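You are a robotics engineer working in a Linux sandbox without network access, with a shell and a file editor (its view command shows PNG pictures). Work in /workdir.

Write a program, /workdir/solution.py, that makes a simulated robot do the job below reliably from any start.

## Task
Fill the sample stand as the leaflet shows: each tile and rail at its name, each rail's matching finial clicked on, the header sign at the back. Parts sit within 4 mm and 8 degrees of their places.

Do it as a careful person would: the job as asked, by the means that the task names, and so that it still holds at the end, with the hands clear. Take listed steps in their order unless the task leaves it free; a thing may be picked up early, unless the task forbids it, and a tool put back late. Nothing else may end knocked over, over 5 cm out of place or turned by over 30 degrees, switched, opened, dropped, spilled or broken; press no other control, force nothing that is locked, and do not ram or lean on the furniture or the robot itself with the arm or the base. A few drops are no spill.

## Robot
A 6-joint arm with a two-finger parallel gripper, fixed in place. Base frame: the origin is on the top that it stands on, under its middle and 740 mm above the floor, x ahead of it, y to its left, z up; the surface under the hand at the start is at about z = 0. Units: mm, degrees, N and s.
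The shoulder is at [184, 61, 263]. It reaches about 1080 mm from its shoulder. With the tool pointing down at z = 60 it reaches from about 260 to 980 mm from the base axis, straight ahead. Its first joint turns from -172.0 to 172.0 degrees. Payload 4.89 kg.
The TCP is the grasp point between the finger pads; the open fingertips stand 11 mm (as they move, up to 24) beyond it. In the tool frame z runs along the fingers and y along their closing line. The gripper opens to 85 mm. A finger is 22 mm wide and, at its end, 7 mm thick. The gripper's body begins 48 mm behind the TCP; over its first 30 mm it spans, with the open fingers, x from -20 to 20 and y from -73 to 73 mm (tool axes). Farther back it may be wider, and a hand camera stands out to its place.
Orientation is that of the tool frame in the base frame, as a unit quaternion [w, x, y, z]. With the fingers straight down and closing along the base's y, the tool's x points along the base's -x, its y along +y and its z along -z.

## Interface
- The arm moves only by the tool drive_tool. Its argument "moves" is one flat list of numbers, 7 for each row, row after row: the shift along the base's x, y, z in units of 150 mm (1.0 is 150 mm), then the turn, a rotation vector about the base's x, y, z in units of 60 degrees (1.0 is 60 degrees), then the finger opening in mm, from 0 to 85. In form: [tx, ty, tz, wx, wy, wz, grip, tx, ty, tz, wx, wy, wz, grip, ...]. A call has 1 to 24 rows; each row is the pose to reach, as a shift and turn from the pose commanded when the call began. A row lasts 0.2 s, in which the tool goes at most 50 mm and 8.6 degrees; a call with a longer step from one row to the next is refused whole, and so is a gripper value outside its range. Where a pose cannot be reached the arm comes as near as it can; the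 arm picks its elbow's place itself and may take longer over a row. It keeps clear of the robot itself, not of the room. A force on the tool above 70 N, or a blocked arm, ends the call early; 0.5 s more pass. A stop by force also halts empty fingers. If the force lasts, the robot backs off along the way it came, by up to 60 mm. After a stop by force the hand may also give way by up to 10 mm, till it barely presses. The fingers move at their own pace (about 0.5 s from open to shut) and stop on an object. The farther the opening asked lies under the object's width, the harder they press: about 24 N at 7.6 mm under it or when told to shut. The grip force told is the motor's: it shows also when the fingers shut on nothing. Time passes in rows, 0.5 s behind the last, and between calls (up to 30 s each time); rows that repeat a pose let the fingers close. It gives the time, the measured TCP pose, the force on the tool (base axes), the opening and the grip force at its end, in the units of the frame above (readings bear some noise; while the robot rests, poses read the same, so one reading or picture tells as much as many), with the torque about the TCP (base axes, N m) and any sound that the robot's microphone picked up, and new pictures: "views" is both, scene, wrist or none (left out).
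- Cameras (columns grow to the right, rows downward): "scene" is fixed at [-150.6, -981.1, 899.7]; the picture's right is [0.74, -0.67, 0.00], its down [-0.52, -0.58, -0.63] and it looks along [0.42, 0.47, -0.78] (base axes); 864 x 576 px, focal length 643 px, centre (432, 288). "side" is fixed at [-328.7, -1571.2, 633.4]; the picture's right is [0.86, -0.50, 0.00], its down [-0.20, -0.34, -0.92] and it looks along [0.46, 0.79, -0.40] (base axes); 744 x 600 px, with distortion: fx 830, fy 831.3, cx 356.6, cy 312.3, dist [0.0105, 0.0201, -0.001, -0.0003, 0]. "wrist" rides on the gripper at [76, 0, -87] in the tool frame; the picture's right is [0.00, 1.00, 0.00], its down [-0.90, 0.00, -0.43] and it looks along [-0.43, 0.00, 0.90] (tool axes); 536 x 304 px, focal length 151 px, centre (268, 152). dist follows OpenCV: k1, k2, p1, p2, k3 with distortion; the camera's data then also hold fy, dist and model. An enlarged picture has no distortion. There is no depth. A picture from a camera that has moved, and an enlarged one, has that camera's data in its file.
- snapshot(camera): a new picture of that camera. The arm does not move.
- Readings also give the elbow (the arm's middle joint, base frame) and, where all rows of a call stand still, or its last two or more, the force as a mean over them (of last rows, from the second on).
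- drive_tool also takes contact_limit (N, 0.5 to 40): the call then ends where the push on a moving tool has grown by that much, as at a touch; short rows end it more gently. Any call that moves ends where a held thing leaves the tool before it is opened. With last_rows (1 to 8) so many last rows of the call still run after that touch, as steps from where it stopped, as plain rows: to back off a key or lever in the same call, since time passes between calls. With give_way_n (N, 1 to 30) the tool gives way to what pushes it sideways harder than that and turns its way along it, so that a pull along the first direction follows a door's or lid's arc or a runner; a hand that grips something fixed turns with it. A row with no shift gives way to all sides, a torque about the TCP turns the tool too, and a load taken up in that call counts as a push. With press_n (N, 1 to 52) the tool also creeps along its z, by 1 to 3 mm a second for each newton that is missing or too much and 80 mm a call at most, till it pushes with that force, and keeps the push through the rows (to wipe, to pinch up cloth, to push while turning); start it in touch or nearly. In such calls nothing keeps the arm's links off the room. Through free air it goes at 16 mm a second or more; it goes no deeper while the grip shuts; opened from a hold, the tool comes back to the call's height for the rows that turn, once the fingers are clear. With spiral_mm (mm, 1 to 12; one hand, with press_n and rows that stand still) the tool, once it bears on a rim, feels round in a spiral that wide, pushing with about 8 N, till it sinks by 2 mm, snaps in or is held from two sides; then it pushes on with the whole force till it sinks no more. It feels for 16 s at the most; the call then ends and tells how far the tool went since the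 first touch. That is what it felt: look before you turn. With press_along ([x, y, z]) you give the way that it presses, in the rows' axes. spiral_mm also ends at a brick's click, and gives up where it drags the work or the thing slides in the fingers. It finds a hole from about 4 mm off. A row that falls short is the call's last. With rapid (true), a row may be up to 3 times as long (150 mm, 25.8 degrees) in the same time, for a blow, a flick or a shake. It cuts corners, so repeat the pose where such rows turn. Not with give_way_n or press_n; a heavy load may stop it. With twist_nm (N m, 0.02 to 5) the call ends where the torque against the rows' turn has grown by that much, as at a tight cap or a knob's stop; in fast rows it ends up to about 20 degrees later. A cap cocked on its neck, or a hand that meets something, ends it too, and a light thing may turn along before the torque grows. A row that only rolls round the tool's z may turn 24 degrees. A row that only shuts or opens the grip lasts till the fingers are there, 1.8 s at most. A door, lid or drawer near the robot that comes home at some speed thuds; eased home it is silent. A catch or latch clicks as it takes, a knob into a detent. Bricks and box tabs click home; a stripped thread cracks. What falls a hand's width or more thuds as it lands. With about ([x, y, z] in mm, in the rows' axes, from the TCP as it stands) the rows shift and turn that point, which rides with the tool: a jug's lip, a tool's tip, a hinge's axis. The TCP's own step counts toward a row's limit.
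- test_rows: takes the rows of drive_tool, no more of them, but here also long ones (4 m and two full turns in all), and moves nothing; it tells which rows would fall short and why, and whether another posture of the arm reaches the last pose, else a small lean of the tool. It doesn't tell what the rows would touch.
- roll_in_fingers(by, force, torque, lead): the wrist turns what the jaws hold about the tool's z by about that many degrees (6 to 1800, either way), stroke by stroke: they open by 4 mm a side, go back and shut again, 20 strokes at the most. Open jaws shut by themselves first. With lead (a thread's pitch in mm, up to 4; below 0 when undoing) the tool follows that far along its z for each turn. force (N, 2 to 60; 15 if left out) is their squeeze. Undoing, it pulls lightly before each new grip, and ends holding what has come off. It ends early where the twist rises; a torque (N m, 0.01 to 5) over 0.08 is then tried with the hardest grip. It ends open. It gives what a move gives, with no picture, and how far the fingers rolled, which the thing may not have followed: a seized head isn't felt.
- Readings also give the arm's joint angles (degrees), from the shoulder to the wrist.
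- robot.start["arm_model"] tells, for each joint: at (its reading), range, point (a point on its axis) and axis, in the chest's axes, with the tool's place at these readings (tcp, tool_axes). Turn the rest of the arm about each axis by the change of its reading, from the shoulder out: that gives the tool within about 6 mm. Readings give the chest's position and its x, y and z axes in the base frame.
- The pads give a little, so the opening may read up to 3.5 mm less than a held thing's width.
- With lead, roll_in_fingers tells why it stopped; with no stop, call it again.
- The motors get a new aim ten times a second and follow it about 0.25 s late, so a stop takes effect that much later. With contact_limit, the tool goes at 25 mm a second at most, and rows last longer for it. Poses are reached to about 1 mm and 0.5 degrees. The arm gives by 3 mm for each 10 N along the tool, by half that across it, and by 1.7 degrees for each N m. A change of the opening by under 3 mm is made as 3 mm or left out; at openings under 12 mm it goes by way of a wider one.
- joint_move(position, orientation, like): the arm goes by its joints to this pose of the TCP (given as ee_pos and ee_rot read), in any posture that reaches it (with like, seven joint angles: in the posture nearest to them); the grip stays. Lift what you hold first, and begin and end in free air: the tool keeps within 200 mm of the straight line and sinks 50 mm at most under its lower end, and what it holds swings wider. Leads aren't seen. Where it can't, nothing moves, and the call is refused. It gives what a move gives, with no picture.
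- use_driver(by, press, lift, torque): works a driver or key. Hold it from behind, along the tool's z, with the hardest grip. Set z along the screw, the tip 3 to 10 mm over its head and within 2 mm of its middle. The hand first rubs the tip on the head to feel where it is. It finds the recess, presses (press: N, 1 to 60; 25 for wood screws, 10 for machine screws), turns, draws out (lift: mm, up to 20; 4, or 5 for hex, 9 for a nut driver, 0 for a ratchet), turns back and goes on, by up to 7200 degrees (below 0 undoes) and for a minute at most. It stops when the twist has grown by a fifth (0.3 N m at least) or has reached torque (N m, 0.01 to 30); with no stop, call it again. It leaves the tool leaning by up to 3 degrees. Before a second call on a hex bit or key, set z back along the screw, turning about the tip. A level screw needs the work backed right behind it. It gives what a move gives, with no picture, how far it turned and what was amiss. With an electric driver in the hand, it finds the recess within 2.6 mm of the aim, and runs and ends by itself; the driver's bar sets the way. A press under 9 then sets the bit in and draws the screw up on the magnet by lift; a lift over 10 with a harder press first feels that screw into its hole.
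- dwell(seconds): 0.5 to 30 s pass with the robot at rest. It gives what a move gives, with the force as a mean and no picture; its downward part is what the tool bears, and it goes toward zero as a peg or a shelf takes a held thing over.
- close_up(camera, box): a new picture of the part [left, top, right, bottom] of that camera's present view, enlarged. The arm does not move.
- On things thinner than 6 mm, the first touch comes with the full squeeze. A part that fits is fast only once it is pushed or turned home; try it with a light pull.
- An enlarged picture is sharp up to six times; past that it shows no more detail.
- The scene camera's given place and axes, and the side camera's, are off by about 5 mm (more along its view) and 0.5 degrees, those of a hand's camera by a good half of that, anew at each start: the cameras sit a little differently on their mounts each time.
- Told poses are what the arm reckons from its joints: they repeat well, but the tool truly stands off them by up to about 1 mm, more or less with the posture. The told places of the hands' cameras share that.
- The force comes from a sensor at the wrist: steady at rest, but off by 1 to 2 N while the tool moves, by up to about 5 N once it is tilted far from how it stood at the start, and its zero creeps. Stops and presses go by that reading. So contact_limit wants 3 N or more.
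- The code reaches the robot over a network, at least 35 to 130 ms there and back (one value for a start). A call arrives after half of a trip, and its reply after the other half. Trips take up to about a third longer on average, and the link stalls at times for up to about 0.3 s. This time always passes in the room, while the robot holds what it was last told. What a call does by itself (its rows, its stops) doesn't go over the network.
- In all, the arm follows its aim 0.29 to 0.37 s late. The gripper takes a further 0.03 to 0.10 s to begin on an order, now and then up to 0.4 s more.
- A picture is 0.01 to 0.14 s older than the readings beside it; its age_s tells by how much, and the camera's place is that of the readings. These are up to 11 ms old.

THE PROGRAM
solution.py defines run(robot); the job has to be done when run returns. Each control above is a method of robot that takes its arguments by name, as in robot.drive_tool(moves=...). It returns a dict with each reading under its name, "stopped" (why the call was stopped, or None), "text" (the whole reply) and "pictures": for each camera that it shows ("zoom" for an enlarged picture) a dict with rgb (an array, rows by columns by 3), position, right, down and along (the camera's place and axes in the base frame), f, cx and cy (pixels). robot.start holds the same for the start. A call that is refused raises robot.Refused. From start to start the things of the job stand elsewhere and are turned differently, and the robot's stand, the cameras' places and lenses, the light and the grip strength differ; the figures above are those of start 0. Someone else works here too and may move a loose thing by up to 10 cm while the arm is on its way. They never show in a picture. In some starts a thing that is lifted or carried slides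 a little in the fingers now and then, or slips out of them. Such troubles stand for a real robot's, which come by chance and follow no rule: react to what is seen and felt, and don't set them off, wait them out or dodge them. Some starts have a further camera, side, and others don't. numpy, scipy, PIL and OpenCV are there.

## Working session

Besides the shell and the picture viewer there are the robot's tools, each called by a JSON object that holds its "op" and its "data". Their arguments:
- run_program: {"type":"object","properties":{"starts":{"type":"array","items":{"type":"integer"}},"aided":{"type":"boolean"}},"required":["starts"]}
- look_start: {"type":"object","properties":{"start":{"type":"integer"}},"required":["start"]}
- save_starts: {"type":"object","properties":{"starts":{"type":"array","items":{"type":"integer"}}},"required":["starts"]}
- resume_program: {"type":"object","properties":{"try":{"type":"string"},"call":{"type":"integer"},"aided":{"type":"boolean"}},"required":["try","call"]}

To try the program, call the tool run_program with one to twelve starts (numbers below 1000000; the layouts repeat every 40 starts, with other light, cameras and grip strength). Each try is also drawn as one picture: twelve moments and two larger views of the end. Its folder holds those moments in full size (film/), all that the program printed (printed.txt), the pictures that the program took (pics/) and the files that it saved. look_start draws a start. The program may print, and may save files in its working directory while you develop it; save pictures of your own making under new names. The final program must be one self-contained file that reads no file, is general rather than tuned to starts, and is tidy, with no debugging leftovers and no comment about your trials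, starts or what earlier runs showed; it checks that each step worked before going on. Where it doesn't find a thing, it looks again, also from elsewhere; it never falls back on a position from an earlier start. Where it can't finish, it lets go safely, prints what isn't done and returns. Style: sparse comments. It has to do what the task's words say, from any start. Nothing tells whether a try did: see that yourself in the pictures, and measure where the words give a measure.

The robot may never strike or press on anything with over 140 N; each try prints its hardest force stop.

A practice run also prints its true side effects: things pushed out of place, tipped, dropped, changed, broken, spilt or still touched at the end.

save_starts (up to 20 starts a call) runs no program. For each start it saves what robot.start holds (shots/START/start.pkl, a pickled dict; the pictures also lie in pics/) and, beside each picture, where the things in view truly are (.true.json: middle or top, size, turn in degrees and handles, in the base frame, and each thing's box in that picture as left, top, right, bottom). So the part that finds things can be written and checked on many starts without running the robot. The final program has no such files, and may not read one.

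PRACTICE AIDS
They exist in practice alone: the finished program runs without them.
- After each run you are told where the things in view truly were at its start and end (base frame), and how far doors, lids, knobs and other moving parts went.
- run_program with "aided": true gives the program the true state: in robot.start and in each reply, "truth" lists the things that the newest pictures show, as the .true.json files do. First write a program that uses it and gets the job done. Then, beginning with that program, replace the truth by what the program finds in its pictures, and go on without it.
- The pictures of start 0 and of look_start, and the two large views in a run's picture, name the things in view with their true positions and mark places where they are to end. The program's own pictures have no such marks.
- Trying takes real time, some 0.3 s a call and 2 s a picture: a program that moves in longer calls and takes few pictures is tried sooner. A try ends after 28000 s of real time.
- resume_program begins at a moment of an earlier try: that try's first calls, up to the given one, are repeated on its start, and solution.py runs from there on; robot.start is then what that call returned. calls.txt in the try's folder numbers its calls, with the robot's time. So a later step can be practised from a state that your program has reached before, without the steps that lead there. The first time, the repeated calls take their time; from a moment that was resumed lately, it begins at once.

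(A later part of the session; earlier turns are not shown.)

```bash
cd /workdir; cat src/c_arm.py; cat src/d_bench.py
```

```text
# ---------------------------------------------------------------- arm

def camera_pose(picture):
    pose = frame(picture['position'])
    axes = np.array([picture['right'], picture['down'], picture['along']]).T
    pose[:3, :3] = Rotation.from_matrix(axes).as_matrix()
    return pose


def lean_of(tool):
    return swing(-UP, tool[:3, 2])


def wrist_of(tool):
    """The middles of the wrist's three joints, from the tool inward."""
    last = tool[:3, 3] - 242 * tool[:3, 2]
    x, y, _ = last - SHOULDER
    turn = np.arctan2(y, x) - np.arcsin(134 / max(np.hypot(x, y), 134))
    side = np.array([-np.sin(turn), np.cos(turn), 0])
    middle = last - 100 * unit(np.cross(tool[:3, 2], side))
    return np.array([last, middle, middle - 134 * side])


def roll_of(tool):
    """What the last joint reads at this pose."""
    last, middle, _ = wrist_of(tool)
    x, y, _ = (last - middle) @ tool[:3, :3]
    return np.degrees(np.arctan2(y, -x))


def strain(tool):
    """A cost for poses that lean, wind the wrist far or lie at the borders of the reach; infinite beyond them."""
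    wrist = wrist_of(tool)[2] - SHOULDER
    lean, roll, near, far = norm(lean_of(tool)), abs(roll_of(tool)), norm(wrist[:2]), norm(wrist)
    if lean > 62 or roll > 165 or near < 125 or far > 810:
        return np.inf
    return lean + roll / 15 + .6 * max(0, 170 - near, far - 785)


def route(start, goal, height):
    """Poses that lead up to the height, across and down, round the robot and within the wrist's range."""
    ends = np.array([[*pose[:3, 3], *lean_of(pose), roll_of(pose)] for pose in (start, goal)])
    nearest = min(330, *norm(ends[:, :2] - SHOULDER[:2]))
    path = []
    for x, y, z, *lean, roll in np.linspace(*ends, 9):
        out = [x, y] - SHOULDER[:2]
        place = (*SHOULDER[:2] + unit(out) * max(norm(out), nearest), max(height, z))
        pose = frame(place, lean) @ hand((0, 0, 0), 0)
        path.append(pose @ flat(0, 0, roll - roll_of(pose)))
    return path + [goal]


class Arm:
    """The robot's controls. pose is the measured tool pose and aim the commanded one, which rows count from."""

    def __init__(self, robot):
        self.robot, self.load, self.snaps, self.beyond = robot, None, 0, []
        self.read(robot.start)
        self.aim, self.moves, self.grip = self.pose.copy(), 1, min(self.opening, 85.)
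        self.cameras = {name: robot.start['pictures'][name] for name in ('wrist', 'scene')}
        self.mounts = {name: Thing(name, None, np.eye(4)) for name in self.cameras}
        self.lens = inv(self.pose) @ camera_pose(self.cameras['wrist'])

    def read(self, reply):
        self.pose = frame(reply['ee_pos'], Rotation.from_quat(np.roll(reply['ee_rot'], -1)).as_rotvec(degrees=True))
        self.opening, self.stopped = reply['opening'], reply.get('stopped')
        self.force = np.array(reply.get('mean force', reply['force']), float)
        self.snaps += any(word in str(reply.get('heard')) for word in ('snap', 'click'))

    def rows(self, poses):
        rows, last = [], np.zeros(3)
        for pose in poses:
            turn = turn_of(pose @ inv(self.aim))
            last = min(turn, turn - 360 * unit(turn), key=lambda option: norm(option - last))
            rows += [*(pose - self.aim)[:3, 3] / 150, *last / 60, self.grip]
        return [float(value) for value in rows]

    def reaches(self, path):
        """Whether the arm can follow the path. Wrist places that it could not reach from here are not asked again."""
        wrist = wrist_of(path[-1])[0]
        if any(norm(wrist - place) < 15 for place in self.beyond):
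            return False
        try:
            if 'would fall short' not in str(self.robot.test_rows(moves=self.rows(path))['text']):
                return True
        except self.robot.Refused:
            return False
        self.beyond.append(wrist)
        return False

    def drive(self, poses, **options):
        self.read(self.robot.drive_tool(moves=self.rows(poses), **options))
        self.aim, self.beyond = poses[-1], []
        if self.stopped or 'press_n' in options:
            self.aim, self.moves = self.pose.copy(), 0
        if self.load and (self.opening < 1.5 or 'left the tool' in str(self.stopped)):
            self.let_go(None)
            raise Trouble('it slipped out of the fingers')
        return not self.stopped

    def move(self, path, step=35., touch=None):
        """Follow the path, with touch only as far as a push of so many N. False if the arm stopped on the way."""
        poses = subdivide([self.aim] + path, step if touch is None else 4.5, 6.5 if touch is None else 2)
        poses += poses[-1:]
        options = {} if touch is None else {'contact_limit': touch}
        if not all(self.drive(piece, **options) for piece in np.array_split(np.array(poses), -(-len(poses) // 24))):
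            return False
        if norm(self.force) < 4:
            self.moves = min(self.moves + 1, 6)
            self.aim = blend(self.aim, self.pose, 1 / self.moves)
        return True

    def feel(self, down):
        """From a touch on a rim, feel round for the opening and sink into it."""
        self.drive([self.aim] * 2, press_n=8, spiral_mm=3, press_along=[float(value) for value in down])

    def set_grip(self, opening):
        self.grip = float(np.clip(opening, 0, 85))
        self.drive([self.aim] * 2)

    def let_go(self, holder):
        self.load.attach(holder)
        self.load = None

    def view(self, picture, camera):
        told = camera_pose(picture)
        if camera == 'wrist':
            told[:3, 3] = self.pose[:3, 3] + told[:3, :3] @ self.lens[:3, :3].T @ self.lens[:3, 3]
            self.pose[:3, :3] = told[:3, :3] @ self.lens[:3, :3].T
        return View(picture, told, self.mounts[camera], self.pose.copy(), self.opening)

    def look(self, points, camera='wrist', margin=8):
        """A new picture, enlarged as far as it still shows the points and margin mm around them."""
        whole = self.cameras[camera]
        told = self.pose @ self.lens if camera == 'wrist' else camera_pose(whole)
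        local = apply(inv(told @ self.mounts[camera].pose), np.reshape(points, (-1, 3)))
        depth = np.maximum(local[:, 2:], 20)
        size, centre = np.array(whole['rgb'].shape[1::-1]), np.array([whole['cx'], whole['cy']])
        low = np.clip((centre + whole['f'] * (local[:, :2] - margin) / depth).min(0), 0, size)
        high = np.clip((centre + whole['f'] * (local[:, :2] + margin) / depth).max(0), 0, size)
        half = size / 2 * np.clip(((high - low) / size).max(), 1 / 6, .99)
        middle = np.clip((low + high) / 2, half, size - half)
        reply = self.robot.close_up(camera=camera, box=[float(v) for v in (*middle - half, *middle + half)])
        return self.view(reply['pictures']['zoom'], camera)


# ---------------------------------------------------------------- finding things

def cheapest(options, refine):
    """Goes through (cost, value) options, the cheapest first. refine(value) gives (more cost, new value) or None."""
    queue = [(cost, index, False, value) for index, (cost, value) in enumerate(options) if cost < np.inf]
    heapq.heapify(queue)
    while queue:
        cost, index, refined, value = heapq.heappop(queue)
        if refined:
            yield cost, value
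        elif better := refine(value):
            heapq.heappush(queue, (cost + better[0], index, True, better[1]))


def square(centre, half):
    return centre + grid([-half, half], [-half, half], [0])


def ring(centre, radius, heading, count):
    turns = sorted(wrap(np.arange(count) * 360 / count), key=abs)
    return [apply(flat(*centre[:2], heading + turn), (radius, 0, 0)) for turn in turns]


class Bench:
    """What stands where, how to find it, and how to get about between it."""

    def __init__(self, robot):
        self.arm = Arm(robot)
        self.things, self.parts = [Thing('robot', ROBOT, np.eye(4))], []
        self.stand = Thing('stand', STAND)
        self.tile_board, self.rail_board = Thing('tile board', TILE_BOARD), Thing('rail board', RAIL_BOARD)
        self.floor = 250  # how high the things may be that have not been found
        self.white = np.zeros(3)

    @property
    def ahead(self):
        """The heading of someone who faces the stand."""
        return yaw_of(self.stand.pose) + 90

    def swept(self, poses, opening, loaded):
        points, load = hand_skin(round(opening)), self.arm.load
        if load and loaded:
            points = np.vstack([points, apply(load.local, load.shape.hull)])
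        return np.vstack([apply(pose, points) for pose in poses])

    def room(self, poses, opening, without=None):
        """The clearance of the wrist, the hand and its load at these poses."""
        others = [thing for thing in self.things if thing not in (without, self.arm.load)]
        wrists = np.vstack([wrist_of(pose) for pose in poses])
        return min(gaps(self.swept(poses, opening, without is None), others).min(),
                   gaps(wrists, [thing for thing in others if thing.shape is not ROBOT], 90).min() - 62)

    def way_to(self, goal, opening, then=()):
        """The lowest clear path to the goal that the arm can follow, and go on from; None if there is none."""
        start, narrow = self.arm.aim, min(opening, self.arm.opening)
        if self.room([goal], opening) < 1 or not self.arm.reaches(route(start, goal, 200) + list(then)):
            return None
        ends = min(self.room([start, goal], narrow), 8)
        for height in (0, 110, 140, 170, 200, 240, 290, 350):
            path = route(start, goal, height)
            across = path[:1] + subdivide(path[:-1], 25, 12)
            legs = subdivide([start, path[0]], 25, 12) + subdivide(path[-2:], 25, 12)
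            if (self.swept(across, narrow, True)[:, 2].min() > self.floor and self.room(across, narrow) > 18
                    and self.room(legs, narrow) > ends - 2):
                return path if self.arm.reaches(path) else None
        return None

    def follow(self, path, opening=None):
        """Move along the path. Empty fingers narrow to the opening at its start, or widen at its end."""
        arm = self.arm
        opening = arm.grip if opening is None or arm.load else opening
        arm.grip = min(arm.grip, opening)
        if not arm.move(path, step=28 if arm.load else 42):
            raise Trouble(f'the arm stopped on its way: {arm.stopped}')
        if opening > arm.grip:
            arm.set_grip(opening)

    def overlook(self, point, distance, heading, slope=15):
        """Bring the hand camera to look down on the point, about along the heading and slope degrees off plumb."""
        options = []
        for turn, lean, further, steeper in itertools.product(
                range(-180, 180, 20), (0, -15, -30, 15, 30), (0, 60, 130), (0, 15, -15)):
            pose = hand((0, 0, 0), heading + turn, lean)
            tilt = np.radians(np.clip(slope + steeper, 0, 42))
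            sight = pose[:3, :3] @ (-np.sin(tilt), 0, np.cos(tilt))
            pose[:3, 3] = point - (distance + further) * sight - (pose @ self.arm.lens)[:3, 3]
            if pose[2, 3] > self.floor + 20:
                options.append((strain(pose) + abs(turn) / 2 + further / 3 + abs(steeper), pose))

        def hidden(pose):
            eye = (pose @ self.arm.lens)[:3, 3]
            points = np.array([point + 45 * unit(eye - point)])
            return 150 * any(shaded(apply(inv(thing.pose), points), apply(inv(thing.pose), eye), thing.shape.solids)[0]
                             for thing in self.things if thing is not self.arm.load), pose

        opening = self.arm.opening if self.arm.load else 85
        for _, goal in itertools.islice(cheapest(options, hidden), 80):
            if path := self.way_to(goal, opening):
                return self.follow(path, opening)
        raise Trouble('no clear way leads there')

    def confirm(self, block, views, centre, radius):
        """Whether the views show the block near the centre; if so it joins the things."""
        others = [thing for thing in self.things if thing is not block]
        near = [thing for thing in others if isinstance(thing.shape, Block) or thing.holder is block]
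        taken = [thing for thing in others if isinstance(thing.shape, Block) and thing.shape is not LEAFLET]
        turns = (0, 180) if block.shape in (TILE_BOARD, RAIL_BOARD) else (0,)
        trials = []
        for pose, turn, view in itertools.product(spot(block.shape, views, centre, radius, 4, taken), turns, views):
            block.pose = pose @ flat(0, 0, turn)
            fit(block, [view], [8, 8, 1, .3, .3, 3], near, jumps=2)
            trials.append((coverage(block, view, near), view.mount.name, block.pose))
        for _, camera, block.pose in sorted(trials, key=lambda trial: -trial[0])[:4]:
            view = self.arm.look(block.corners, camera, 25)
            fit(block, [view], [3, 3, 1, .3, .3, 1.5], others, jumps=2)
            if coverage(block, view, others) > .6:
                block.pose = flat(*block.pose[:2, 3], yaw_of(block.pose))
                self.things = others + [block]
                return True
        return False

    def locate(self, blocks, places, radius):
        """Search for the blocks from above each place in turn. Gives those that were not found."""
        for centre, heading in places:
            with contextlib.suppress(Trouble):
                self.overlook(centre, 430, heading)
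            views = [self.arm.look(square(centre, radius + 150), camera) for camera in self.arm.cameras]
            blocks = [block for block in blocks if not self.confirm(block, views, centre, radius)]
            if not blocks:
                break
        return blocks

    def relocate(self, block):
        pose = block.pose
        if self.locate([block], [(pose[:3, 3], self.ahead + turn) for turn in (0, 180, 90, 270)], 180):
            block.pose = pose
            raise Trouble(f'the {block.name} is not to be found')

    def review(self, block, turn=0):
        """A close picture of the stand or a board, to which its pose is fitted. If it has moved, it is searched for."""
        for again in (0, 180, 45):
            self.overlook(apply(block.pose, (0, 0, 40)), 280, yaw_of(block.pose) + 90 + turn + again, 22)
            view = self.arm.look(np.vstack([block.corners, block.corners + 60 * UP]))
            if fit(block, [view], [4, 4, .6, .15, .15, 1.5], self.things, jumps=2) > .6:
                return view
            self.relocate(block)
        raise Trouble(f'the {block.name} is not to be seen well')

    def find_stand(self):
        views = [self.arm.view(picture, name) for name, picture in self.arm.cameras.items()]
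        guesses = [(pose[:3, 3], yaw_of(pose) + 90) for pose in spot(STAND, views, SHOULDER, 1000, 3, self.things)]
        sweep = [(apply(flat(*SHOULDER[:2], turn), (550, 0, 0)), turn) for turn in (0, -40, 40, -80, 80)]
        if self.locate([self.stand], guesses, 120) and self.locate([self.stand], sweep, 350):
            raise Trouble('the stand is not to be found')
        self.aim_scene()

    def aim_scene(self):
        """Calibrate the scene camera on the stand."""
        view = self.arm.look(self.stand.corners, 'scene', 60)
        view.mount.pose, former = np.eye(4), view.mount.pose
        if fit(self.stand, [view], np.zeros(6), self.things, mount_spread=[5, 5, 8, .5, .5, .5], jumps=2) < .5:
            view.mount.pose = former

    def calibrate(self):
        """Look at the stand from all sides, and fit both cameras' mounts to it."""
        stand, views = self.stand, []
        for turn, distance in ((0, 300), (90, 240), (-90, 240), (180, 300)):
            self.overlook(apply(stand.pose, (0, 0, 45)), distance, self.ahead + turn)
            views.append(self.arm.look(stand.corners))
            if fit(stand, views[-1:], [4, 4, 3, .5, .5, 1], self.things, jumps=2) < .55:
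                return False
        stand.pose = flat(*stand.pose[:2, 3], yaw_of(stand.pose))
        views[0].mount.pose = np.eye(4)
        fit(stand, views, [3, 3, .7, .12, .12, 1], self.things, mount_spread=[3, 3, 3, .35, .35, .35], jumps=2)
        if min(support(stand, [view], self.things) for view in views) < .72:
            return False
        self.aim_scene()
        paper = apply(stand.pose, STAND.patches[(STAND.patches[:, 3:] == PAPER).all(1), :3])
        seen = np.vstack([tones(view.sample(view.project(paper)))[view.sees(paper)] for view in views])
        self.white = np.median(seen[seen[:, 0] >= np.median(seen[:, 0])], 0) - tones(PAPER)
        return True

    def take_stock(self, board, shape, berths, palette, kind):
        """The parts in the board's berths, in the order of the palette, by which they are told apart."""
        parts = [Thing(kind, shape, frame(berth), board) for berth in berths]
        self.things += parts
        for turn in (0, 180, -45, 45):
            views = [self.review(board, turn)]
            if all(fit(part, views, [.7, .7, .3, .7, .7, .3], self.things) > .4 for part in parts):
                break
        else:
            raise Trouble(f'the {board.name} does not hold all its parts')
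        for part, berth in zip(parts, berths):
            part.tone, part.berth = colour(part, views, self.things), (board, berth)
        found, wanted = np.array([part.tone for part in parts]), tones(list(palette.values()))
        costs = norm((wanted - wanted.mean(0))[:, None] - (found - found.mean(0))) ** 2
        parts = [parts[index] for index in linear_sum_assignment(costs)[1]]
        for part, name in zip(parts, palette):
            part.name = f'{name} {kind}'
        return parts

    def survey(self):
        """Find the stand, the boards and the leaflet, and list the parts in the order of the leaflet's steps."""
        self.find_stand()
        centre, boards = self.stand.pose[:3, 3], [self.tile_board, self.rail_board]
        places = [(centre, self.ahead + turn) for turn in (0, 180)]
        places += [(place, self.ahead + 180) for place in ring(centre, 250, self.ahead - 90, 4)]
        for block in self.locate(boards + [Thing('leaflet', LEAFLET)], places, 520):
            if block in boards:
                raise Trouble(f'the {block.name} is not to be found')
        self.floor = 105
        for _ in range(4):
            if self.calibrate():
                break
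            self.relocate(self.stand)
        else:
            raise Trouble('the cameras do not agree on the stand')
        sign = self.take_stock(self.tile_board, SIGN, [SIGN_BERTH], {'header': SHADE}, 'sign')
        tiles = self.take_stock(self.tile_board, TILE, TILE_BERTHS, ENAMELS, 'tile')
        rails = self.take_stock(self.rail_board, RAIL, RAIL_BERTHS, METALS, 'rail')
        self.parts = sign + tiles + rails
        for part, seat in zip(self.parts, [SIGN_SEAT] + TILE_SEATS + RAIL_SEATS):
            part.seat = self.stand, seat
        for rail, (metal, rgb) in zip(rails, METALS.items()):
            finial = Thing(f'{metal} finial', FINIAL)
            finial.tone, finial.seat = tones(rgb) + self.white, (rail, FINIAL_SEAT)
            self.parts.append(finial)
        self.floor = 45

    def identify(self, trial, views):
        """Which part of the trial's shape has the colour that the views show there."""
        tone = colour(trial, views, [thing for thing in self.things if thing.name != trial.name])
        return min((part for part in self.parts if part.shape is trial.shape), key=lambda p: off_colour(tone, p.tone))

    def scan(self, part, centre, half):
        """Look down on the centre from three sides. Gives poses at which the part may lie, the likeliest first."""
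        views = []
        for turn in (0, 120, -120):
            self.overlook(centre, 200 + half, self.ahead + turn, 20)
            views.append(self.arm.look(square(centre, .8 * half)))
        if part.shape is FINIAL:
            guesses = ball_guesses(views, centre, half, self.things)
        else:
            guesses = Search(part, views, centre, half, self.things).guesses()
        poses = []
        for merit, pose in guesses:
            trial = Thing('trial', part.shape, pose)
            likely = self.identify(trial, views)
            if likely is part and merit > .7 and all(norm(trial.middle - other) > 15 for other, _ in poses):
                poses.append((trial.middle, pose))
            elif merit > 1 and likely.local is None:
                self.place(likely, pose)
        return [pose for _, pose in poses[:3]]

    def postures(self, part):
        """Poses that look much like the part's present one, each with its doubt."""
        pose, middle = part.pose, part.shape.middle
        if part.shape is not FINIAL:
            return [(pose @ frame(middle, (0, turn, 0)) @ frame(-middle), [1.5, 1.5, 1.5, 2, 2, 2]) for turn in (0, 180)]
        foot = relief(part.middle[None], [thing for thing in self.things if thing.shape in HOLDERS], 2)[0] - 2 * UP
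        return [(frame(foot), [3, 3, .7, .1, .1, 0])] + [
            (frame(part.middle, apply(flat(0, 0, turn), (tilt, 0, 0))) @ frame(-middle), [1, 1, 1, 10, 10, 0])
            for tilt in (30, 58, 86, 114) for turn in range(0, 360, 30)]

    def examine(self, part):
        """Look closely at a loose part from two sides, and fit its pose. False if it is not there."""
        shape, views = part.shape, []
        others = [thing for thing in self.things if thing is not part]
        trial = Thing(part.name, BALL if shape is FINIAL else shape, part.pose)
        heading = yaw_of(self.arm.aim) + 180
        for turn in (0, -90 if roll_of(self.arm.aim) < 0 else 90):
            self.overlook(trial.middle, 145 + .7 * max(shape.width, shape.height), heading + turn, 30)
            views.append(self.arm.look(trial.corners, margin=20))
            if fit(trial, views, [3, 3, 3] + 3 * [0 if shape is FINIAL else 3], others, jumps=2) < .35:
                return False
        part.pose, ranked = trial.pose, []
        for part.pose, doubt in self.postures(part):
            fit(part, views, doubt, others)
            shown, loose = hits(part, views, others), abs(gaps(part.hull, others).min())
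            ranked.append((shown.sum() - 1.1 * (~shown).sum() - 4 * np.clip(loose - 1.5, 0, 6), part.pose))
        part.pose = max(ranked, key=lambda item: item[0])[1]
        return support(part, views, others) > .55 and self.identify(part, views) is part

    def place(self, part, pose, holder=None):
        part.holder, part.local = holder, pose
        self.things = [thing for thing in self.things if thing is not part] + [part]
        self.floor = 45

    def lose(self, part):
        if part in self.things:
            part.attach(None)
            self.things.remove(part)
        self.floor = 160

    def find(self, part):
        """Search for a loose part, from where it was last seen outward. False if it is nowhere to be seen."""
        if part in self.things and self.examine(part):
            return True
        centre = (self.rail_board if part.local is None else part).middle * [1, 1, 0]
        places = [(centre, 150)] * (part.local is not None) + [(centre, 260)]
        places += [(place, 240) for place in ring(centre, 330, self.ahead + 180, 6) + [centre]
                   if 150 < norm((place - SHOULDER)[:2]) < 1000]
        for place, half in places:
            with contextlib.suppress(Trouble):
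                self.lose(part)
                for pose in self.scan(part, place, half):
                    self.place(part, pose)
                    if self.examine(part):
                        return True
        self.lose(part)
        part.local = frame(centre)
        return False
```

```bash
cd /workdir; cat src/e_job.py
```

```text
# ---------------------------------------------------------------- handling

PAD = grid(np.arange(-10.5, 11), [0], -np.arange(.5, 30))


def pinches(shape):
    """Where a part can be held: a frame whose y is the closing line, the width there, and the bearing surface.

    That is given as its extent sideways, up and down, and the least area that the pads have to cover.
    """
    for side in (0, 90, 180, 270):
        across, up = (shape.height, shape.width) if side % 180 else (shape.width, shape.height)
        base = frame(shape.middle, (0, side, 0))
        for spin in range(0, 360, 15):
            if isinstance(shape, Plate) and spin % 180 == 0:
                yield base @ flat(0, 0, spin, up / 2 - 11), shape.thickness, (25, 11, 40, 200)
            elif isinstance(shape, Plate) and spin % 90 == 0 and across < 78:
                yield base @ flat(0, 0, spin, 12), across, (shape.thickness / 2, 15, 40, 15)
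            elif shape is RAIL and side % 180 == 0:
                yield base @ flat(0, 0, spin, 26), shape.width, (2, 14, 40, 50)
                yield base @ flat(0, 0, spin, 10), shape.width, (2, 30, 40, 50)
            elif shape is FINIAL and side % 180 == 0:
                yield base @ flat(0, 0, spin), shape.width, (3, 3, 3, 32)


def levelled(part):
    """The part's pose; a round one is spun about its axis until its y lies level."""
    pose = part.pose
    if isinstance(part.shape, Plate) or pose[2, 2] > .99:
        return pose
    return pose @ flat(0, 0, np.degrees(np.arctan2(-pose[2, 1], -pose[2, 0])))


def crowding(room, value):
    """The value with a cost for passing close by something; None where there is no room."""
    return None if room < -2 else (5 * max(0, 6 - room) + 100 * (room < .8), value)


def seats(part):
    holder, place = part.seat
    return [Thing(part.name, part.shape, frame(place, spin * UP), holder) for spin in SPINS[part.shape]]


def berths(part):
    """Sockets in the part's board, where it can be put down for a better grip; the sign also fits on end."""
    if not part.berth:
        return []
    (board, place), shape = part.berth, part.shape
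    poses = [frame(place, spin * UP) for spin in {*SPINS[shape], 180}]
    if shape is SIGN:
        poses += [pose @ frame(shape.width / 2 * UP, (0, side, 0)) @ frame(-shape.middle)
                  for pose in poses for side in (90, -90)]
    return [Thing(part.name, shape, pose, board) for pose in poses]


def base_of(socket):
    return socket.holder.holder or socket.holder


def up_of(socket):
    return socket.holder.pose[:3, 2]


def height_over(socket, part):
    return (part.middle - socket.middle) @ up_of(socket)


def mouth_of(socket):
    """The middle of the socket's opening."""
    bottom = ((socket.hull - socket.middle) @ up_of(socket)).min()
    return socket.middle + (bottom + DEPTH[socket.shape]) * up_of(socket)


def tool_over(socket, held, height):
    return frame(height * up_of(socket)) @ socket.pose @ inv(held)


class Job(Bench):
    def __init__(self, robot):
        super().__init__(robot)
        self.clicked = set()

    def is_home(self, part):
        return part.holder is part.seat[0] and (part.shape is not FINIAL or part in self.clicked)

    def placings(self, part, held, width, sockets):
        """The sockets in which the hand has room to put the part, the best first."""
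        options = [(strain(tool_over(socket, held, 0)) + 20 * (part.shape is TILE and socket.local[0, 0] < 0), socket)
                   for socket in sockets]

        def refine(socket):
            tool = tool_over(socket, held, 0)
            poses = [tool, tool_over(socket, held, DEPTH[part.shape] + 20), backed(tool, 30)]
            return crowding(self.room(poses, max(width + 7, 15), part), socket)

        return (socket for _, socket in cheapest(options, refine))

    def grasps(self, part, sockets):
        """Ways to take the part for these sockets: its pose in the hand, the width and the opening; the best first."""
        part.pose = pose = levelled(part)
        ups = {tuple(socket.local[2, :3].round()) for socket in sockets}
        options = []
        for (pinch, width, surface), slant in itertools.product(pinches(part.shape), range(-90, 91, 15)):
            grip = pinch @ hand((0, 0, 0), 0, slant)
            tool, lean = pose @ grip, min((angle(np.array(up), -grip[:3, 2]) for up in ups), default=0)
            lever = norm((tool[:3, 3] - part.middle)[:2])
            if lean < 62 and tool[2, 2] < -.45:
                cost = strain(tool) + lean + 60 * abs(tool[2, 1]) + lever / 2 + (60 if ups else -30) * (width > 30)
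                options.append((cost - pinch[2, 3] / 2, (pinch, slant, width, surface)))

        def refine(option):
            pinch, slant, width, (across, above, below, least) = option
            choices = []
            for bite, shift in itertools.product((10, 6, 3, 1.5, 0, -3, -5, -7, -8.5), (0, 4, -4, 7, -7)):
                tip = hand((0, 0, 0), 0, slant) @ frame((shift, 0, bite))
                x, _, z = apply(tip, PAD).T
                if ((abs(x) < across) & (z < above) & (z > -below)).sum() >= least:
                    held = inv(backed(pinch @ tip, fingertip(width)))
                    choices += [(6 * (10 - bite) + 5 * abs(shift) - spare / 7, (held, width, min(width + spare, 85)))
                                for spare in (14, 7)]
            return next(cheapest(choices, fits), None)

        def fits(grasp):
            held, width, opening = grasp
            tool = pose @ inv(held)
            room = self.room([tool], width, part)
            return crowding(room if room < -2 else
                            min(room, self.room([tool, backed(tool, 20), backed(tool, 40)], opening)), grasp)

        return (grasp for _, grasp in cheapest(options, refine))

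    def plan(self, part):
        """The sockets to take the part to (none: the bare table), the grasp for that, and the way to it."""
        arm, aims = self.arm, [seats(part)]
        if part.holder is None:
            aims += [sockets for sockets in [berths(part)] if sockets] + [[]]
        elif part.local[2, 2] < .5:
            aims.append([socket for socket in berths(part) if socket.local[2, 2] > .5])
        for sockets in aims:
            for held, width, opening in itertools.islice(self.grasps(part, sockets), 60):
                tool = part.pose @ inv(held)
                ends = (tool_over(socket, held, 0) for socket in self.placings(part, held, width, sockets))
                if not sockets or any(arm.reaches(route(arm.aim, end, 200)) for end in itertools.islice(ends, 4)):
                    if path := self.way_to(backed(tool, 40), opening, [tool]):
                        return sockets, (held, width, opening), path
        raise Trouble('there is no way to take it')

    def fetch(self, part, grasp, path):
        arm, (held, width, opening) = self.arm, grasp
        self.follow(path, opening)
        views = [arm.look(part.corners)]
        if part.holder:
            shown = fit(part, views, [.6, 1, .3, .7, .3, .4], self.things)
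        else:
            shown = fit(part, views, [1.5, 1.5, .3, .2, .2, 1], self.things, frame(part.middle))
        if shown < .5:
            raise Trouble('it is not where it was')
        tool = part.pose @ inv(held)
        if not arm.move([backed(tool, 25), tool], touch=6) and norm((arm.pose - tool)[:3, 3]) < 3.5:
            arm.move([backed(arm.aim, fingertip(width) - fingertip(opening))])
        if not arm.stopped:
            arm.set_grip(0)
        if arm.grip or not -3.6 < arm.opening - width < 2:
            arm.set_grip(opening)
            arm.move([backed(arm.aim, 45)])
            raise Trouble('the fingers did not get hold of it')
        arm.load, part.holder, part.local = part, arm, held
        self.follow([raised(arm.aim, DEPTH[part.shape] + 20)])

    def sight(self, part, socket):
        """Measure the held part and the socket in the same pictures. False where either is not to be seen."""
        arm, base = self.arm, base_of(socket)
        points = np.vstack([part.corners, square(mouth_of(socket), 30)])
        views = [arm.look(points), arm.look(points, 'scene', 30)]
        former = base.pose, views[1].mount.pose, part.local
        if fit(base, views[:1], [1, 1, .4, .1, .1, .3], self.things) < .5:
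            base.pose = former[0]
            return False
        if fit(base, views[1:], np.zeros(6), self.things, mount_spread=[1, 1, 1, .1, .1, .1]) < .55:
            views.pop().mount.pose = former[1]
        if socket.holder is not base:
            fit(socket.holder, views, [.2, .2, .2, .7, .7, 0], self.things, socket.holder.pose @ frame((0, 0, 12)))
        axes = arm.pose @ frame((0, 0, fingertip(arm.opening) - 8))
        trials = []
        for spread, jumps in (([1.5, .4, 2, .5, 2, .5], 1), ([5, .4, 7, 1, 8, 1], 2)):
            part.local = former[2]
            trials.append((fit(part, views, spread, self.things, axes, jumps=jumps) - .05 * len(trials), part.local))
            if trials[0][0] > .75:
                break
        shown, part.local = max(trials, key=lambda trial: trial[0])
        return shown > .45

    def approach(self, part, sockets):
        """Bring the held part over the best of the sockets, and give that."""
        for socket in itertools.islice(self.placings(part, part.local, self.arm.opening, sockets), 20):
            over, home = (tool_over(socket, part.local, height) for height in (DEPTH[part.shape] + 22, 0))
            if path := self.way_to(over, self.arm.opening, [home]):
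                self.follow(path)
                return socket
        raise Trouble('there is no way to its place')

    def insert(self, part, sockets):
        arm, depth = self.arm, DEPTH[part.shape]

        def tool_at(height):
            return tool_over(socket, part.local, height)

        def on_rim():
            return depth - 6 < height_over(socket, part) < depth + 2

        for _ in range(7):
            socket = self.approach(part, sockets)
            if not self.sight(part, socket):
                self.review(base_of(socket))
                continue
            change = inv(arm.pose) @ tool_at(depth + 22)
            if norm(change[:3, 3]) > 4 or norm(turn_of(change)) > 3:
                continue
            snaps = arm.snaps
            arm.move([tool_at(depth + 8), tool_at(-5)], touch=5)
            if on_rim():
                arm.move([tool_at(-5)], touch=9)
            if on_rim():
                arm.feel(-up_of(socket))
            if height_over(socket, part) < depth - 6 and (part.shape is not FINIAL or self.click(socket, snaps)):
                self.release(socket.holder)
                if not self.sits(part, socket, [arm.look(part.corners)]):
                    raise Trouble('it does not sit in its socket')
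                return
            self.follow([tool_at(depth + 22)])
        raise Trouble('it does not go in')

    def click(self, socket, snaps):
        """Press the held finial down until it is heard to snap."""
        arm, start = self.arm, self.arm.aim
        for push in range(7, 24, 3):
            if arm.snaps > snaps or norm(arm.force) > 36:
                break
            arm.move([frame(-push * up_of(socket)) @ start], step=3)
        if arm.snaps > snaps:
            self.clicked.add(arm.load)
        arm.move([start])
        return arm.snaps > snaps

    def release(self, holder):
        self.arm.let_go(holder)
        self.arm.set_grip(max(self.arm.opening + 7, 15))
        self.follow([backed(self.arm.aim, 40)])

    def sits(self, part, socket, views):
        """Whether the views show the part in the socket; if so, that is its place from now on."""
        trial = Thing(part.name, part.shape, socket.local, socket.holder)
        spread = [.5, .5, 1.5, 1.5, 1.5, .4 * isinstance(part.shape, Plate)]
        axes = frame(mouth_of(socket), turn_of(socket.holder.pose))
        shown = fit(trial, views, spread, [thing for thing in self.things if thing is not part], axes)
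        if shown < .5 or abs(height_over(socket, trial)) > 3:
            return False
        self.place(part, trial.local, trial.holder)
        return True

    def bare_spots(self):
        """Places on the table with nothing on or near them, each with a cost."""
        centre = self.stand.middle * [1, 1, 0]
        view = self.arm.look(square(centre, 450), 'scene')
        beside = apply(self.stand.pose, STAND.patches[(STAND.patches[:, 3:] == TABLE).all(1), :3])
        beside = beside[view.sees(beside + UP, self.things)]
        table = np.median(tones(view.sample(view.project(beside))), 0) if len(beside) else tones(TABLE)
        spots = centre + grid(np.arange(-400, 401, 40), np.arange(-400, 401, 40), [0])
        pixels = view.project(spots[:, None] + grid(np.arange(-100, 101, 10), np.arange(-100, 101, 10), [0]))
        odd = np.minimum(off_colour(tones(view.sample(pixels)), table).max(1) + ~view.within(pixels).all(1), 1)
        others = [thing for thing in self.things if thing is not self.arm.load]
        crowded = 140 - np.min([gap(apply(inv(thing.pose), spots), thing.shape.solids) for thing in others], 0)
        off_reach = np.maximum(abs(norm((spots - SHOULDER)[:, :2]) - 600) - 110, 0)
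        costs = 300 * odd + 2 * np.maximum(crowded, 0) + off_reach + norm(spots - centre) / 10
        return [(cost, spot) for spot, cost in peaks(spots, -costs / 1000, 4, 70)]

    def lay_down(self, part):
        """Put the held part on the bare table, as flat as the hand allows."""
        arm, options = self.arm, []
        others = [thing for thing in self.things if thing is not part]
        for (merit, spot), heading, lean in itertools.product(self.bare_spots(), range(0, 360, 30), range(-45, 46, 15)):
            tool = hand(spot, heading, lean)
            tool = raised(tool, 1 - self.swept([tool], arm.opening, True)[:, 2].min())
            pose = tool @ part.local
            middle = apply(pose, part.shape.middle)
            next_hand = middle + 130 * unit(pose[:3, 2] * [1, 1, 0]) + 70 * UP
            cost = strain(tool) / 2 + 4 * middle[2] - gaps(next_hand[None], others, 70)[0]
            options.append((cost - 1000 * merit, tool))
        for _, tool in itertools.islice(cheapest(options, lambda tool: (0, tool)), 40):
            if path := self.way_to(raised(tool, 30), arm.opening, [tool]):
                self.follow(path)
                arm.move([raised(tool, -3)], touch=4)
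                return self.release(None)
        raise Trouble('there is nowhere to put it down')

    def transfer(self, part):
        """Move the part once: to its seat, or where no grasp allows that, to its berth or the bare table."""
        sockets, grasp, path = self.plan(part)
        try:
            self.fetch(part, grasp, path)
            if sockets:
                self.insert(part, sockets)
        finally:
            if self.arm.load:
                self.lay_down(part)

    def recheck(self, part):
        """After a mishap, see where the holders stand and whether the part sits in one of them."""
        self.lose(part)
        for sockets in (seats(part), berths(part)):
            if sockets and part.local is not None:
                socket = min(sockets, key=lambda socket: norm(turn_of(inv(socket.pose) @ part.pose)))
                if self.sits(part, socket, [self.review(base_of(socket))]):
                    return

    def mount(self, part):
        for _ in range(7):
            if self.is_home(part):
                return
            try:
                if part.holder is None and not self.find(part):
                    return print(f'{part.name}: it is not to be found')
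                self.transfer(part)
            except Trouble as trouble:
                print(f'{part.name}: {trouble}')
                if self.arm.load:
                    raise
                self.recheck(part)

    def inspect(self):
        """Check from two sides that all that was mounted still sits in its seat."""
        views = [self.review(self.stand, turn) for turn in (45, -20)]
        for part in filter(self.is_home, self.parts):
            socket = min(seats(part), key=lambda socket: norm(turn_of(inv(socket.local) @ part.local)))
            if not self.sits(part, socket, views):
                self.recheck(part)

    def do(self):
        self.survey()
        for _ in range(3):
            for part in self.parts:
                if part.shape is not FINIAL or self.is_home(part.seat[0]):
                    self.mount(part)
            self.inspect()
            if all(map(self.is_home, self.parts)):
                return

    def stand_clear(self):
        """Set down whatever is still held, right where it is, and lift the hand away."""
        arm = self.arm
        if arm.load:
            arm.move([raised(arm.aim, 15 - arm.aim[2, 3])], touch=4)
            self.release(None)
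        if arm.aim[2, 3] < 200:
            arm.move([raised(arm.aim, 200 - arm.aim[2, 3])])


def run(robot):
    job = Job(robot)
    for step in (job.do, job.stand_clear):
        try:
            step()
        except (Trouble, robot.Refused) as trouble:
            print(trouble)
    left = [part.name for part in job.parts if not job.is_home(part)] if job.parts else ['all parts']
    print('Not in place: ' + ', '.join(left) if left else 'The stand is filled.')
```

```bash
cd /workdir; cat dev/t_plan.py; cat dev/hooks.py; cat dev/build.sh; cat dev/lib.py; cat dev/odd.py; cat dev/show.py
```

```text
exec(open('/workdir/dev/lib.py').read())
class FakeArm:
    load=None; opening=85; grip=85
    def __init__(s): s.aim=hand((450,-200,250),-90); s.lens=frame((76,0,-87))
    def reaches(s,path): return strain(path[-1])<np.inf
def fakejob(things):
    j=Job.__new__(Job); j.arm=FakeArm(); j.things=things; j.floor=45; j.clicked=set()
    for t in things:
        if t.shape is STAND: j.stand=t
        if t.shape is TILE_BOARD: j.tile_board=t
        if t.shape is RAIL_BOARD: j.rail_board=t
    return j
if __name__=='__main__':
  L=load('10:54'); th=getthings(L[60]); j=fakejob(th); by={t.name:t for t in th}
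  def show(p):
    t0=time.time()
    try:
        so,(held,w,o),path=j.plan(p); tool=p.pose@inv(held)
        print(p.name,'->',so[0].holder.name if so else 'table',w,o,'tcp in part',inv(held)[:3,3],inv(held)[:3,2],'lean',lean_of(tool),'room',round(j.room([tool],w,p),1),round(time.time()-t0,1),'s')
    except Trouble as e: print(p.name,e,round(time.time()-t0,1),'s')
  def lying(p,x,y,yaw,tilt=90,z=None):
    p.holder=None; p.local=flat(x,y,yaw)@frame(turn=(tilt,0,0))@frame(-p.shape.middle); p.local=raised(p.local,-p.hull[:,2].min()+(z or 0))
  p=by['red tile']; p.seat=(j.stand,TILE_SEATS[4]); p.berth=(j.tile_board,TILE_BERTHS[0])
  for yaw in (0,90,180,270): lying(p,520,-100,yaw); show(p)
  lying(p,520,-180,0); show(p)
  p=by['header sign']; p.seat=(j.stand,SIGN_SEAT); p.berth=(j.tile_board,SIGN_BERTH)
  for yaw in (0,90): lying(p,620,-50,yaw); show(p)
  p.holder=j.tile_board; p.local=berths(p)[2].local; show(p)
  p.local=berths(p)[0].local; show(p)
  p=by['brass rail']; p.seat=(j.stand,RAIL_SEATS[2]); p.berth=(j.rail_board,RAIL_BERTHS[0])
  for yaw in (0,90,180,270): lying(p,420,-120,yaw); show(p)
  p=Thing('copper finial',FINIAL); p.seat=(by['copper rail'],FINIAL_SEAT); j.things.append(p)
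  p.local=frame((326.6,-287,8.7),(0,53,0)); show(p)
  p.local=frame((420,-120,0)); show(p)
  lying(p,420,-120,30,86); show(p)
  p.local=frame((200,-910,0)); show(p)


# ======== development hooks
import pickle, time, traceback, sys
np.set_printoptions(precision=2, suppress=True, linewidth=170)
LOG, T0 = [], time.time()
STATE = {}
def _desc(p): return f'{p[:3,3]} yaw {yaw_of(p):.1f} up {np.degrees(np.arcsin(np.clip(p[:2,2],-1,1)))} {p[2,2]:.2f}'
def say(*a): print(f"[{STATE.get('clock',0):.0f}]", *a)
def _shape(s): return [k for k, x in globals().items() if x is s][0]
def _truth(name):
    words = name.split()
    for t in STATE.get('truth') or []:
        if all(w in t['name'] for w in words): return f"TRUE {t['centre']} yaw {t['yaw']} tilt {t['tilt']}"
_fit = fit
def fit(thing, views, spread, others=(), axes=None, mount_spread=None, jumps=1):
    before, mb = thing.pose, views[0].mount.pose
    s = _fit(thing, views, spread, others, axes, mount_spread, jumps)
    caller = sys._getframe(1).f_code.co_name
    if not (caller == 'examine' and jumps == 1) and not (caller == 'confirm' and spread[0] == 8) and caller not in ('ball_guesses', 'guesses'):
        d = inv(before) @ thing.pose
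        m = f' mount {views[0].mount.pose[:3,3]} {turn_of(views[0].mount.pose)}' if mount_spread is not None else ''
        say(f' fit {caller} {thing.name} v{[v.index for v in views]} {s:.2f} d{d[:3,3]} {turn_of(d)}{m}')
        for v in views:
            LOG[v.index]['fits'].append((thing.name, _shape(thing.shape), thing.pose, v.mount.pose))
    return s
_view = Arm.view
def view(self, picture, camera):
    v = _view(self, picture, camera); v.index = len(LOG)
    job = STATE.get('job')
    LOG.append(dict(picture={k: picture[k] for k in ('f', 'cx', 'cy')}, jpg=cv2.imencode('.png', np.asarray(picture['rgb']))[1], told=v.told, mount=v.mount.pose, tool=v.tool, opening=v.opening, camera=camera, fits=[], who=sys._getframe(2).f_code.co_name,
        things=[(t.name, _shape(t.shape), t.pose) for t in job.things] if job else [], clock=STATE.get('clock'), truth=STATE.get('truth')))
    return v
Arm.view = view
_read = Arm.read
def read(self, reply):
    _read(self, reply); STATE['clock'] = reply.get('clock', 0); STATE['text'] = ' | '.join(l for l in reply.get('text','').splitlines() if l.split(':')[0] not in ('clock','ee_pos','ee_rot','force','moment','opening','finger_force','joint angles','elbow','chest position','chest axes'))[:400]; STATE['truth'] = reply.get('truth') or STATE.get('truth'); STATE['q'] = reply.get('joint angles')
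    if self.stopped: say('  stop:', self.stopped[:60], self.pose[:3, 3], 'F', self.force, 'o', self.opening)
    if reply.get('heard'): say('  HEARD', reply['heard'], 'F', self.force)
Arm.read = read
def _wrap(cls, name, show=None):
    f = getattr(cls, name)
    def g(self, *a, **k):
        r = f(self, *a, **k)
        if show: show(self, r, *a, **k)
        return r
    setattr(cls, name, g)
_wrap(Bench, 'confirm', lambda s, r, b, *a: say('located', b.name, r, _desc(b.pose)))
_wrap(Arm, 'feel', lambda s, r, d: say('FEEL', s.pose[:3, 3], s.force, STATE['text'][STATE['text'].find('the tool went'):][:70]))
_wrap(Bench, 'calibrate', lambda s, r: say('calibrated', r, _desc(s.stand.pose), 'white', s.white))
_wrap(Bench, 'take_stock', lambda s, r, *a: say('named', [f'{p.name} {p.local[:2, 3].round()} {p.tone - s.white}' for p in r]))
def _scan(s, r, part, centre, half):
    LOG[-1]['scan'] = (part.name, _shape(part.shape), part.tone, centre, half)
    say('scan', part.name, len(LOG) - 1, centre, half, _truth(part.name), *[f'\n     {m:.2f} {apply(p, part.shape.middle)} {p[:3,2]}' for m, p in STATE['guesses'][:5]], '\n     kept', len(r))
_wrap(Bench, 'scan', _scan)
_wrap(Search, 'guesses', lambda s, r: STATE.update(guesses=r))
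_ball = ball_guesses
def ball_guesses(*a):
    STATE['guesses'] = _ball(*a); return STATE['guesses']
def _exam(s, r, p):
    for e in LOG[-2:]:
        if e['who'] == 'examine': e['fits'].append((p.name, _shape(p.shape), p.pose, e['mount']))
    say('examine', p.name, r, len(LOG) - 1, p.middle, p.pose[:3, 2], _truth(p.name))
_wrap(Bench, 'examine', _exam)
def _plan(s, r, p):
    tool = p.pose @ inv(r[1][0])
    say('plan', p.name, 'to', r[0][0].holder.name if r[0] else 'table', 'width', r[1][1:], 'tcp in part', inv(r[1][0])[:3, 3], inv(r[1][0])[:3, 2], 'lean', lean_of(tool), 'roll', round(roll_of(tool)), 'room', round(s.room([tool], r[1][1], p), 1))
_wrap(Job, 'plan', _plan)
_wrap(Job, 'fetch', lambda s, r, p, *a: say('fetched', p.name, 'o', s.arm.opening))
_wrap(Job, 'sight', lambda s, r, p, k: say('sight', p.name, r, 'over seat', _desc(inv(k.pose) @ p.pose), 'lean', lean_of(s.arm.aim), 'roll', round(roll_of(s.arm.aim))))
_wrap(Job, 'sits', lambda s, r, p, k, v: say('sits', p.name, k.holder.name, r, _desc(inv(k.pose) @ p.pose) if r else '', _truth(p.name)))
_wrap(Job, 'lay_down', lambda s, r, p: say('laid down', p.name, p.middle, p.pose[:3, 2]))
_init = Job.__init__
def init(self, robot):
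    _init(self, robot); STATE['job'] = self
Job.__init__ = init
_run = run
def run(robot):
    import io, contextlib
    out = io.StringIO()
    with contextlib.redirect_stdout(out):
        try:
            _run(robot)
        except Exception:
            print(traceback.format_exc())
        say('END real', round(time.time() - T0), 'cpu', round(time.process_time()))
    open('trace.txt', 'w').write(out.getvalue())
    pickle.dump(LOG, open('log.pkl', 'wb'))
    print('\n'.join(l[:160] for l in out.getvalue().splitlines() if not l.startswith(('[', '     ')) or 'END' in l))
#!/bin/bash
cd /workdir; cat src/*.py > solution.py; [ "$1" = final ] || cat dev/hooks.py >> solution.py; python3 -c "import solution" && wc -l solution.py
import sys,pickle,json,glob,time
exec(''.join(open(f).read() for f in sorted(glob.glob('/workdir/src/*.py'))))
from PIL import Image
np.set_printoptions(precision=2,suppress=True,linewidth=160)
def overlay(view,things,scale=2,others=(),label=''):
    im=cv2.resize(np.clip(view.rgb,0,255).astype(np.uint8),None,fx=scale,fy=scale,interpolation=cv2.INTER_CUBIC)
    for t in things:
        tr=Trace(t.shape,t.pose,view,[o for o in others if o is not t and o.name!=t.name])
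        if not len(tr.points): continue
        for p,h in zip(tr.pixels,tr.hits()):
            cv2.circle(im,tuple(int(v) for v in np.rint(((p+.5)*scale-.5)*16)),14,(0,255,0) if h else (255,0,0),-1,cv2.LINE_AA,4)
    cv2.putText(im,str(label),(5,18),0,.6,(255,255,0),2)
    return im
def mont(ims,name='/tmp/o.png',cols=2):
    H=max(i.shape[0] for i in ims);W=max(i.shape[1] for i in ims)
    M=np.zeros((H*((len(ims)+cols-1)//cols),W*cols,3),np.uint8)
    for k,i in enumerate(ims): M[(k//cols)*H:(k//cols)*H+i.shape[0],(k%cols)*W:(k%cols)*W+i.shape[1]]=i
    Image.fromarray(M).save(name)
def desc(p): return f'{p[:3,3]} yaw {yaw_of(p):.2f} up {np.degrees(p[:2,2])}'
def load(run):
    return pickle.load(open(folder(run)+'/log.pkl','rb'))
def folder(run):
    run=str(run)
    if ':' in run:
        a,b=run.split(':'); return f'/workdir/runs/{int(a):03d}_start{b}'
    return glob.glob(f'/workdir/runs/{int(run):03d}_*')[0]
def getview(e):
    return View(dict(e['picture'],rgb=cv2.imdecode(e['jpg'],1)),e['told'],Thing(e['camera'],None,e['mount'].copy()),e['tool'],e['opening'])
def getthings(e): return [Thing(n,globals()[s],p) for n,s,p in e['things']]
import sys,re,glob,numpy as np
for d in sorted(glob.glob(f'/workdir/runs/{int(sys.argv[1]):03d}_*')):
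    print('=====',d.split('/')[-1])
    for l in open(d+'/trace.txt'):
        l=l.rstrip(); show=False
        m=re.search(r'fit (\S+) (.*) v\[.*?\] ([\d.]+) d\[(.*?)\] \[(.*?)\]',l)
        if m:
            dd=np.array(m[4].split(),float); rr=np.array(m[5].split(),float); s=float(m[3])
            if m[1]=='sight' and (s<.62 or abs(dd).max()>2.5 or abs(rr).max()>2): show=True
            if m[1] in('fetch','is_seated','calibrate','take_stock','<genexpr>','aim_scene') and s<.6: show=True
        elif 'FEEL' in l or 'located' in l and 'False' in l or 'left the tool' in l or 'calibrated False' in l: show=True
        if show: print(l[:int(sys.argv[2]) if len(sys.argv)>2 else 170])
exec(open('/workdir/dev/lib.py').read())
L=load(sys.argv[1]); ims=[]; width=int(sys.argv[2])
for i in map(int,sys.argv[3:]):
    e=L[i]; v=getview(e); fits={n:Thing(n,globals()[s],p) for n,s,p,m in e['fits']}
    if e['fits']: v.mount.pose=e['fits'][-1][3]
    others=[fits.get(t.name,t) for t in getthings(e)]
    ims.append(overlay(v,fits.values(),min(width/v.size[0],width*.6/v.size[1]),others,f"{i} {e['who']}"))
mont(ims,cols=max(1,1700//width))
```

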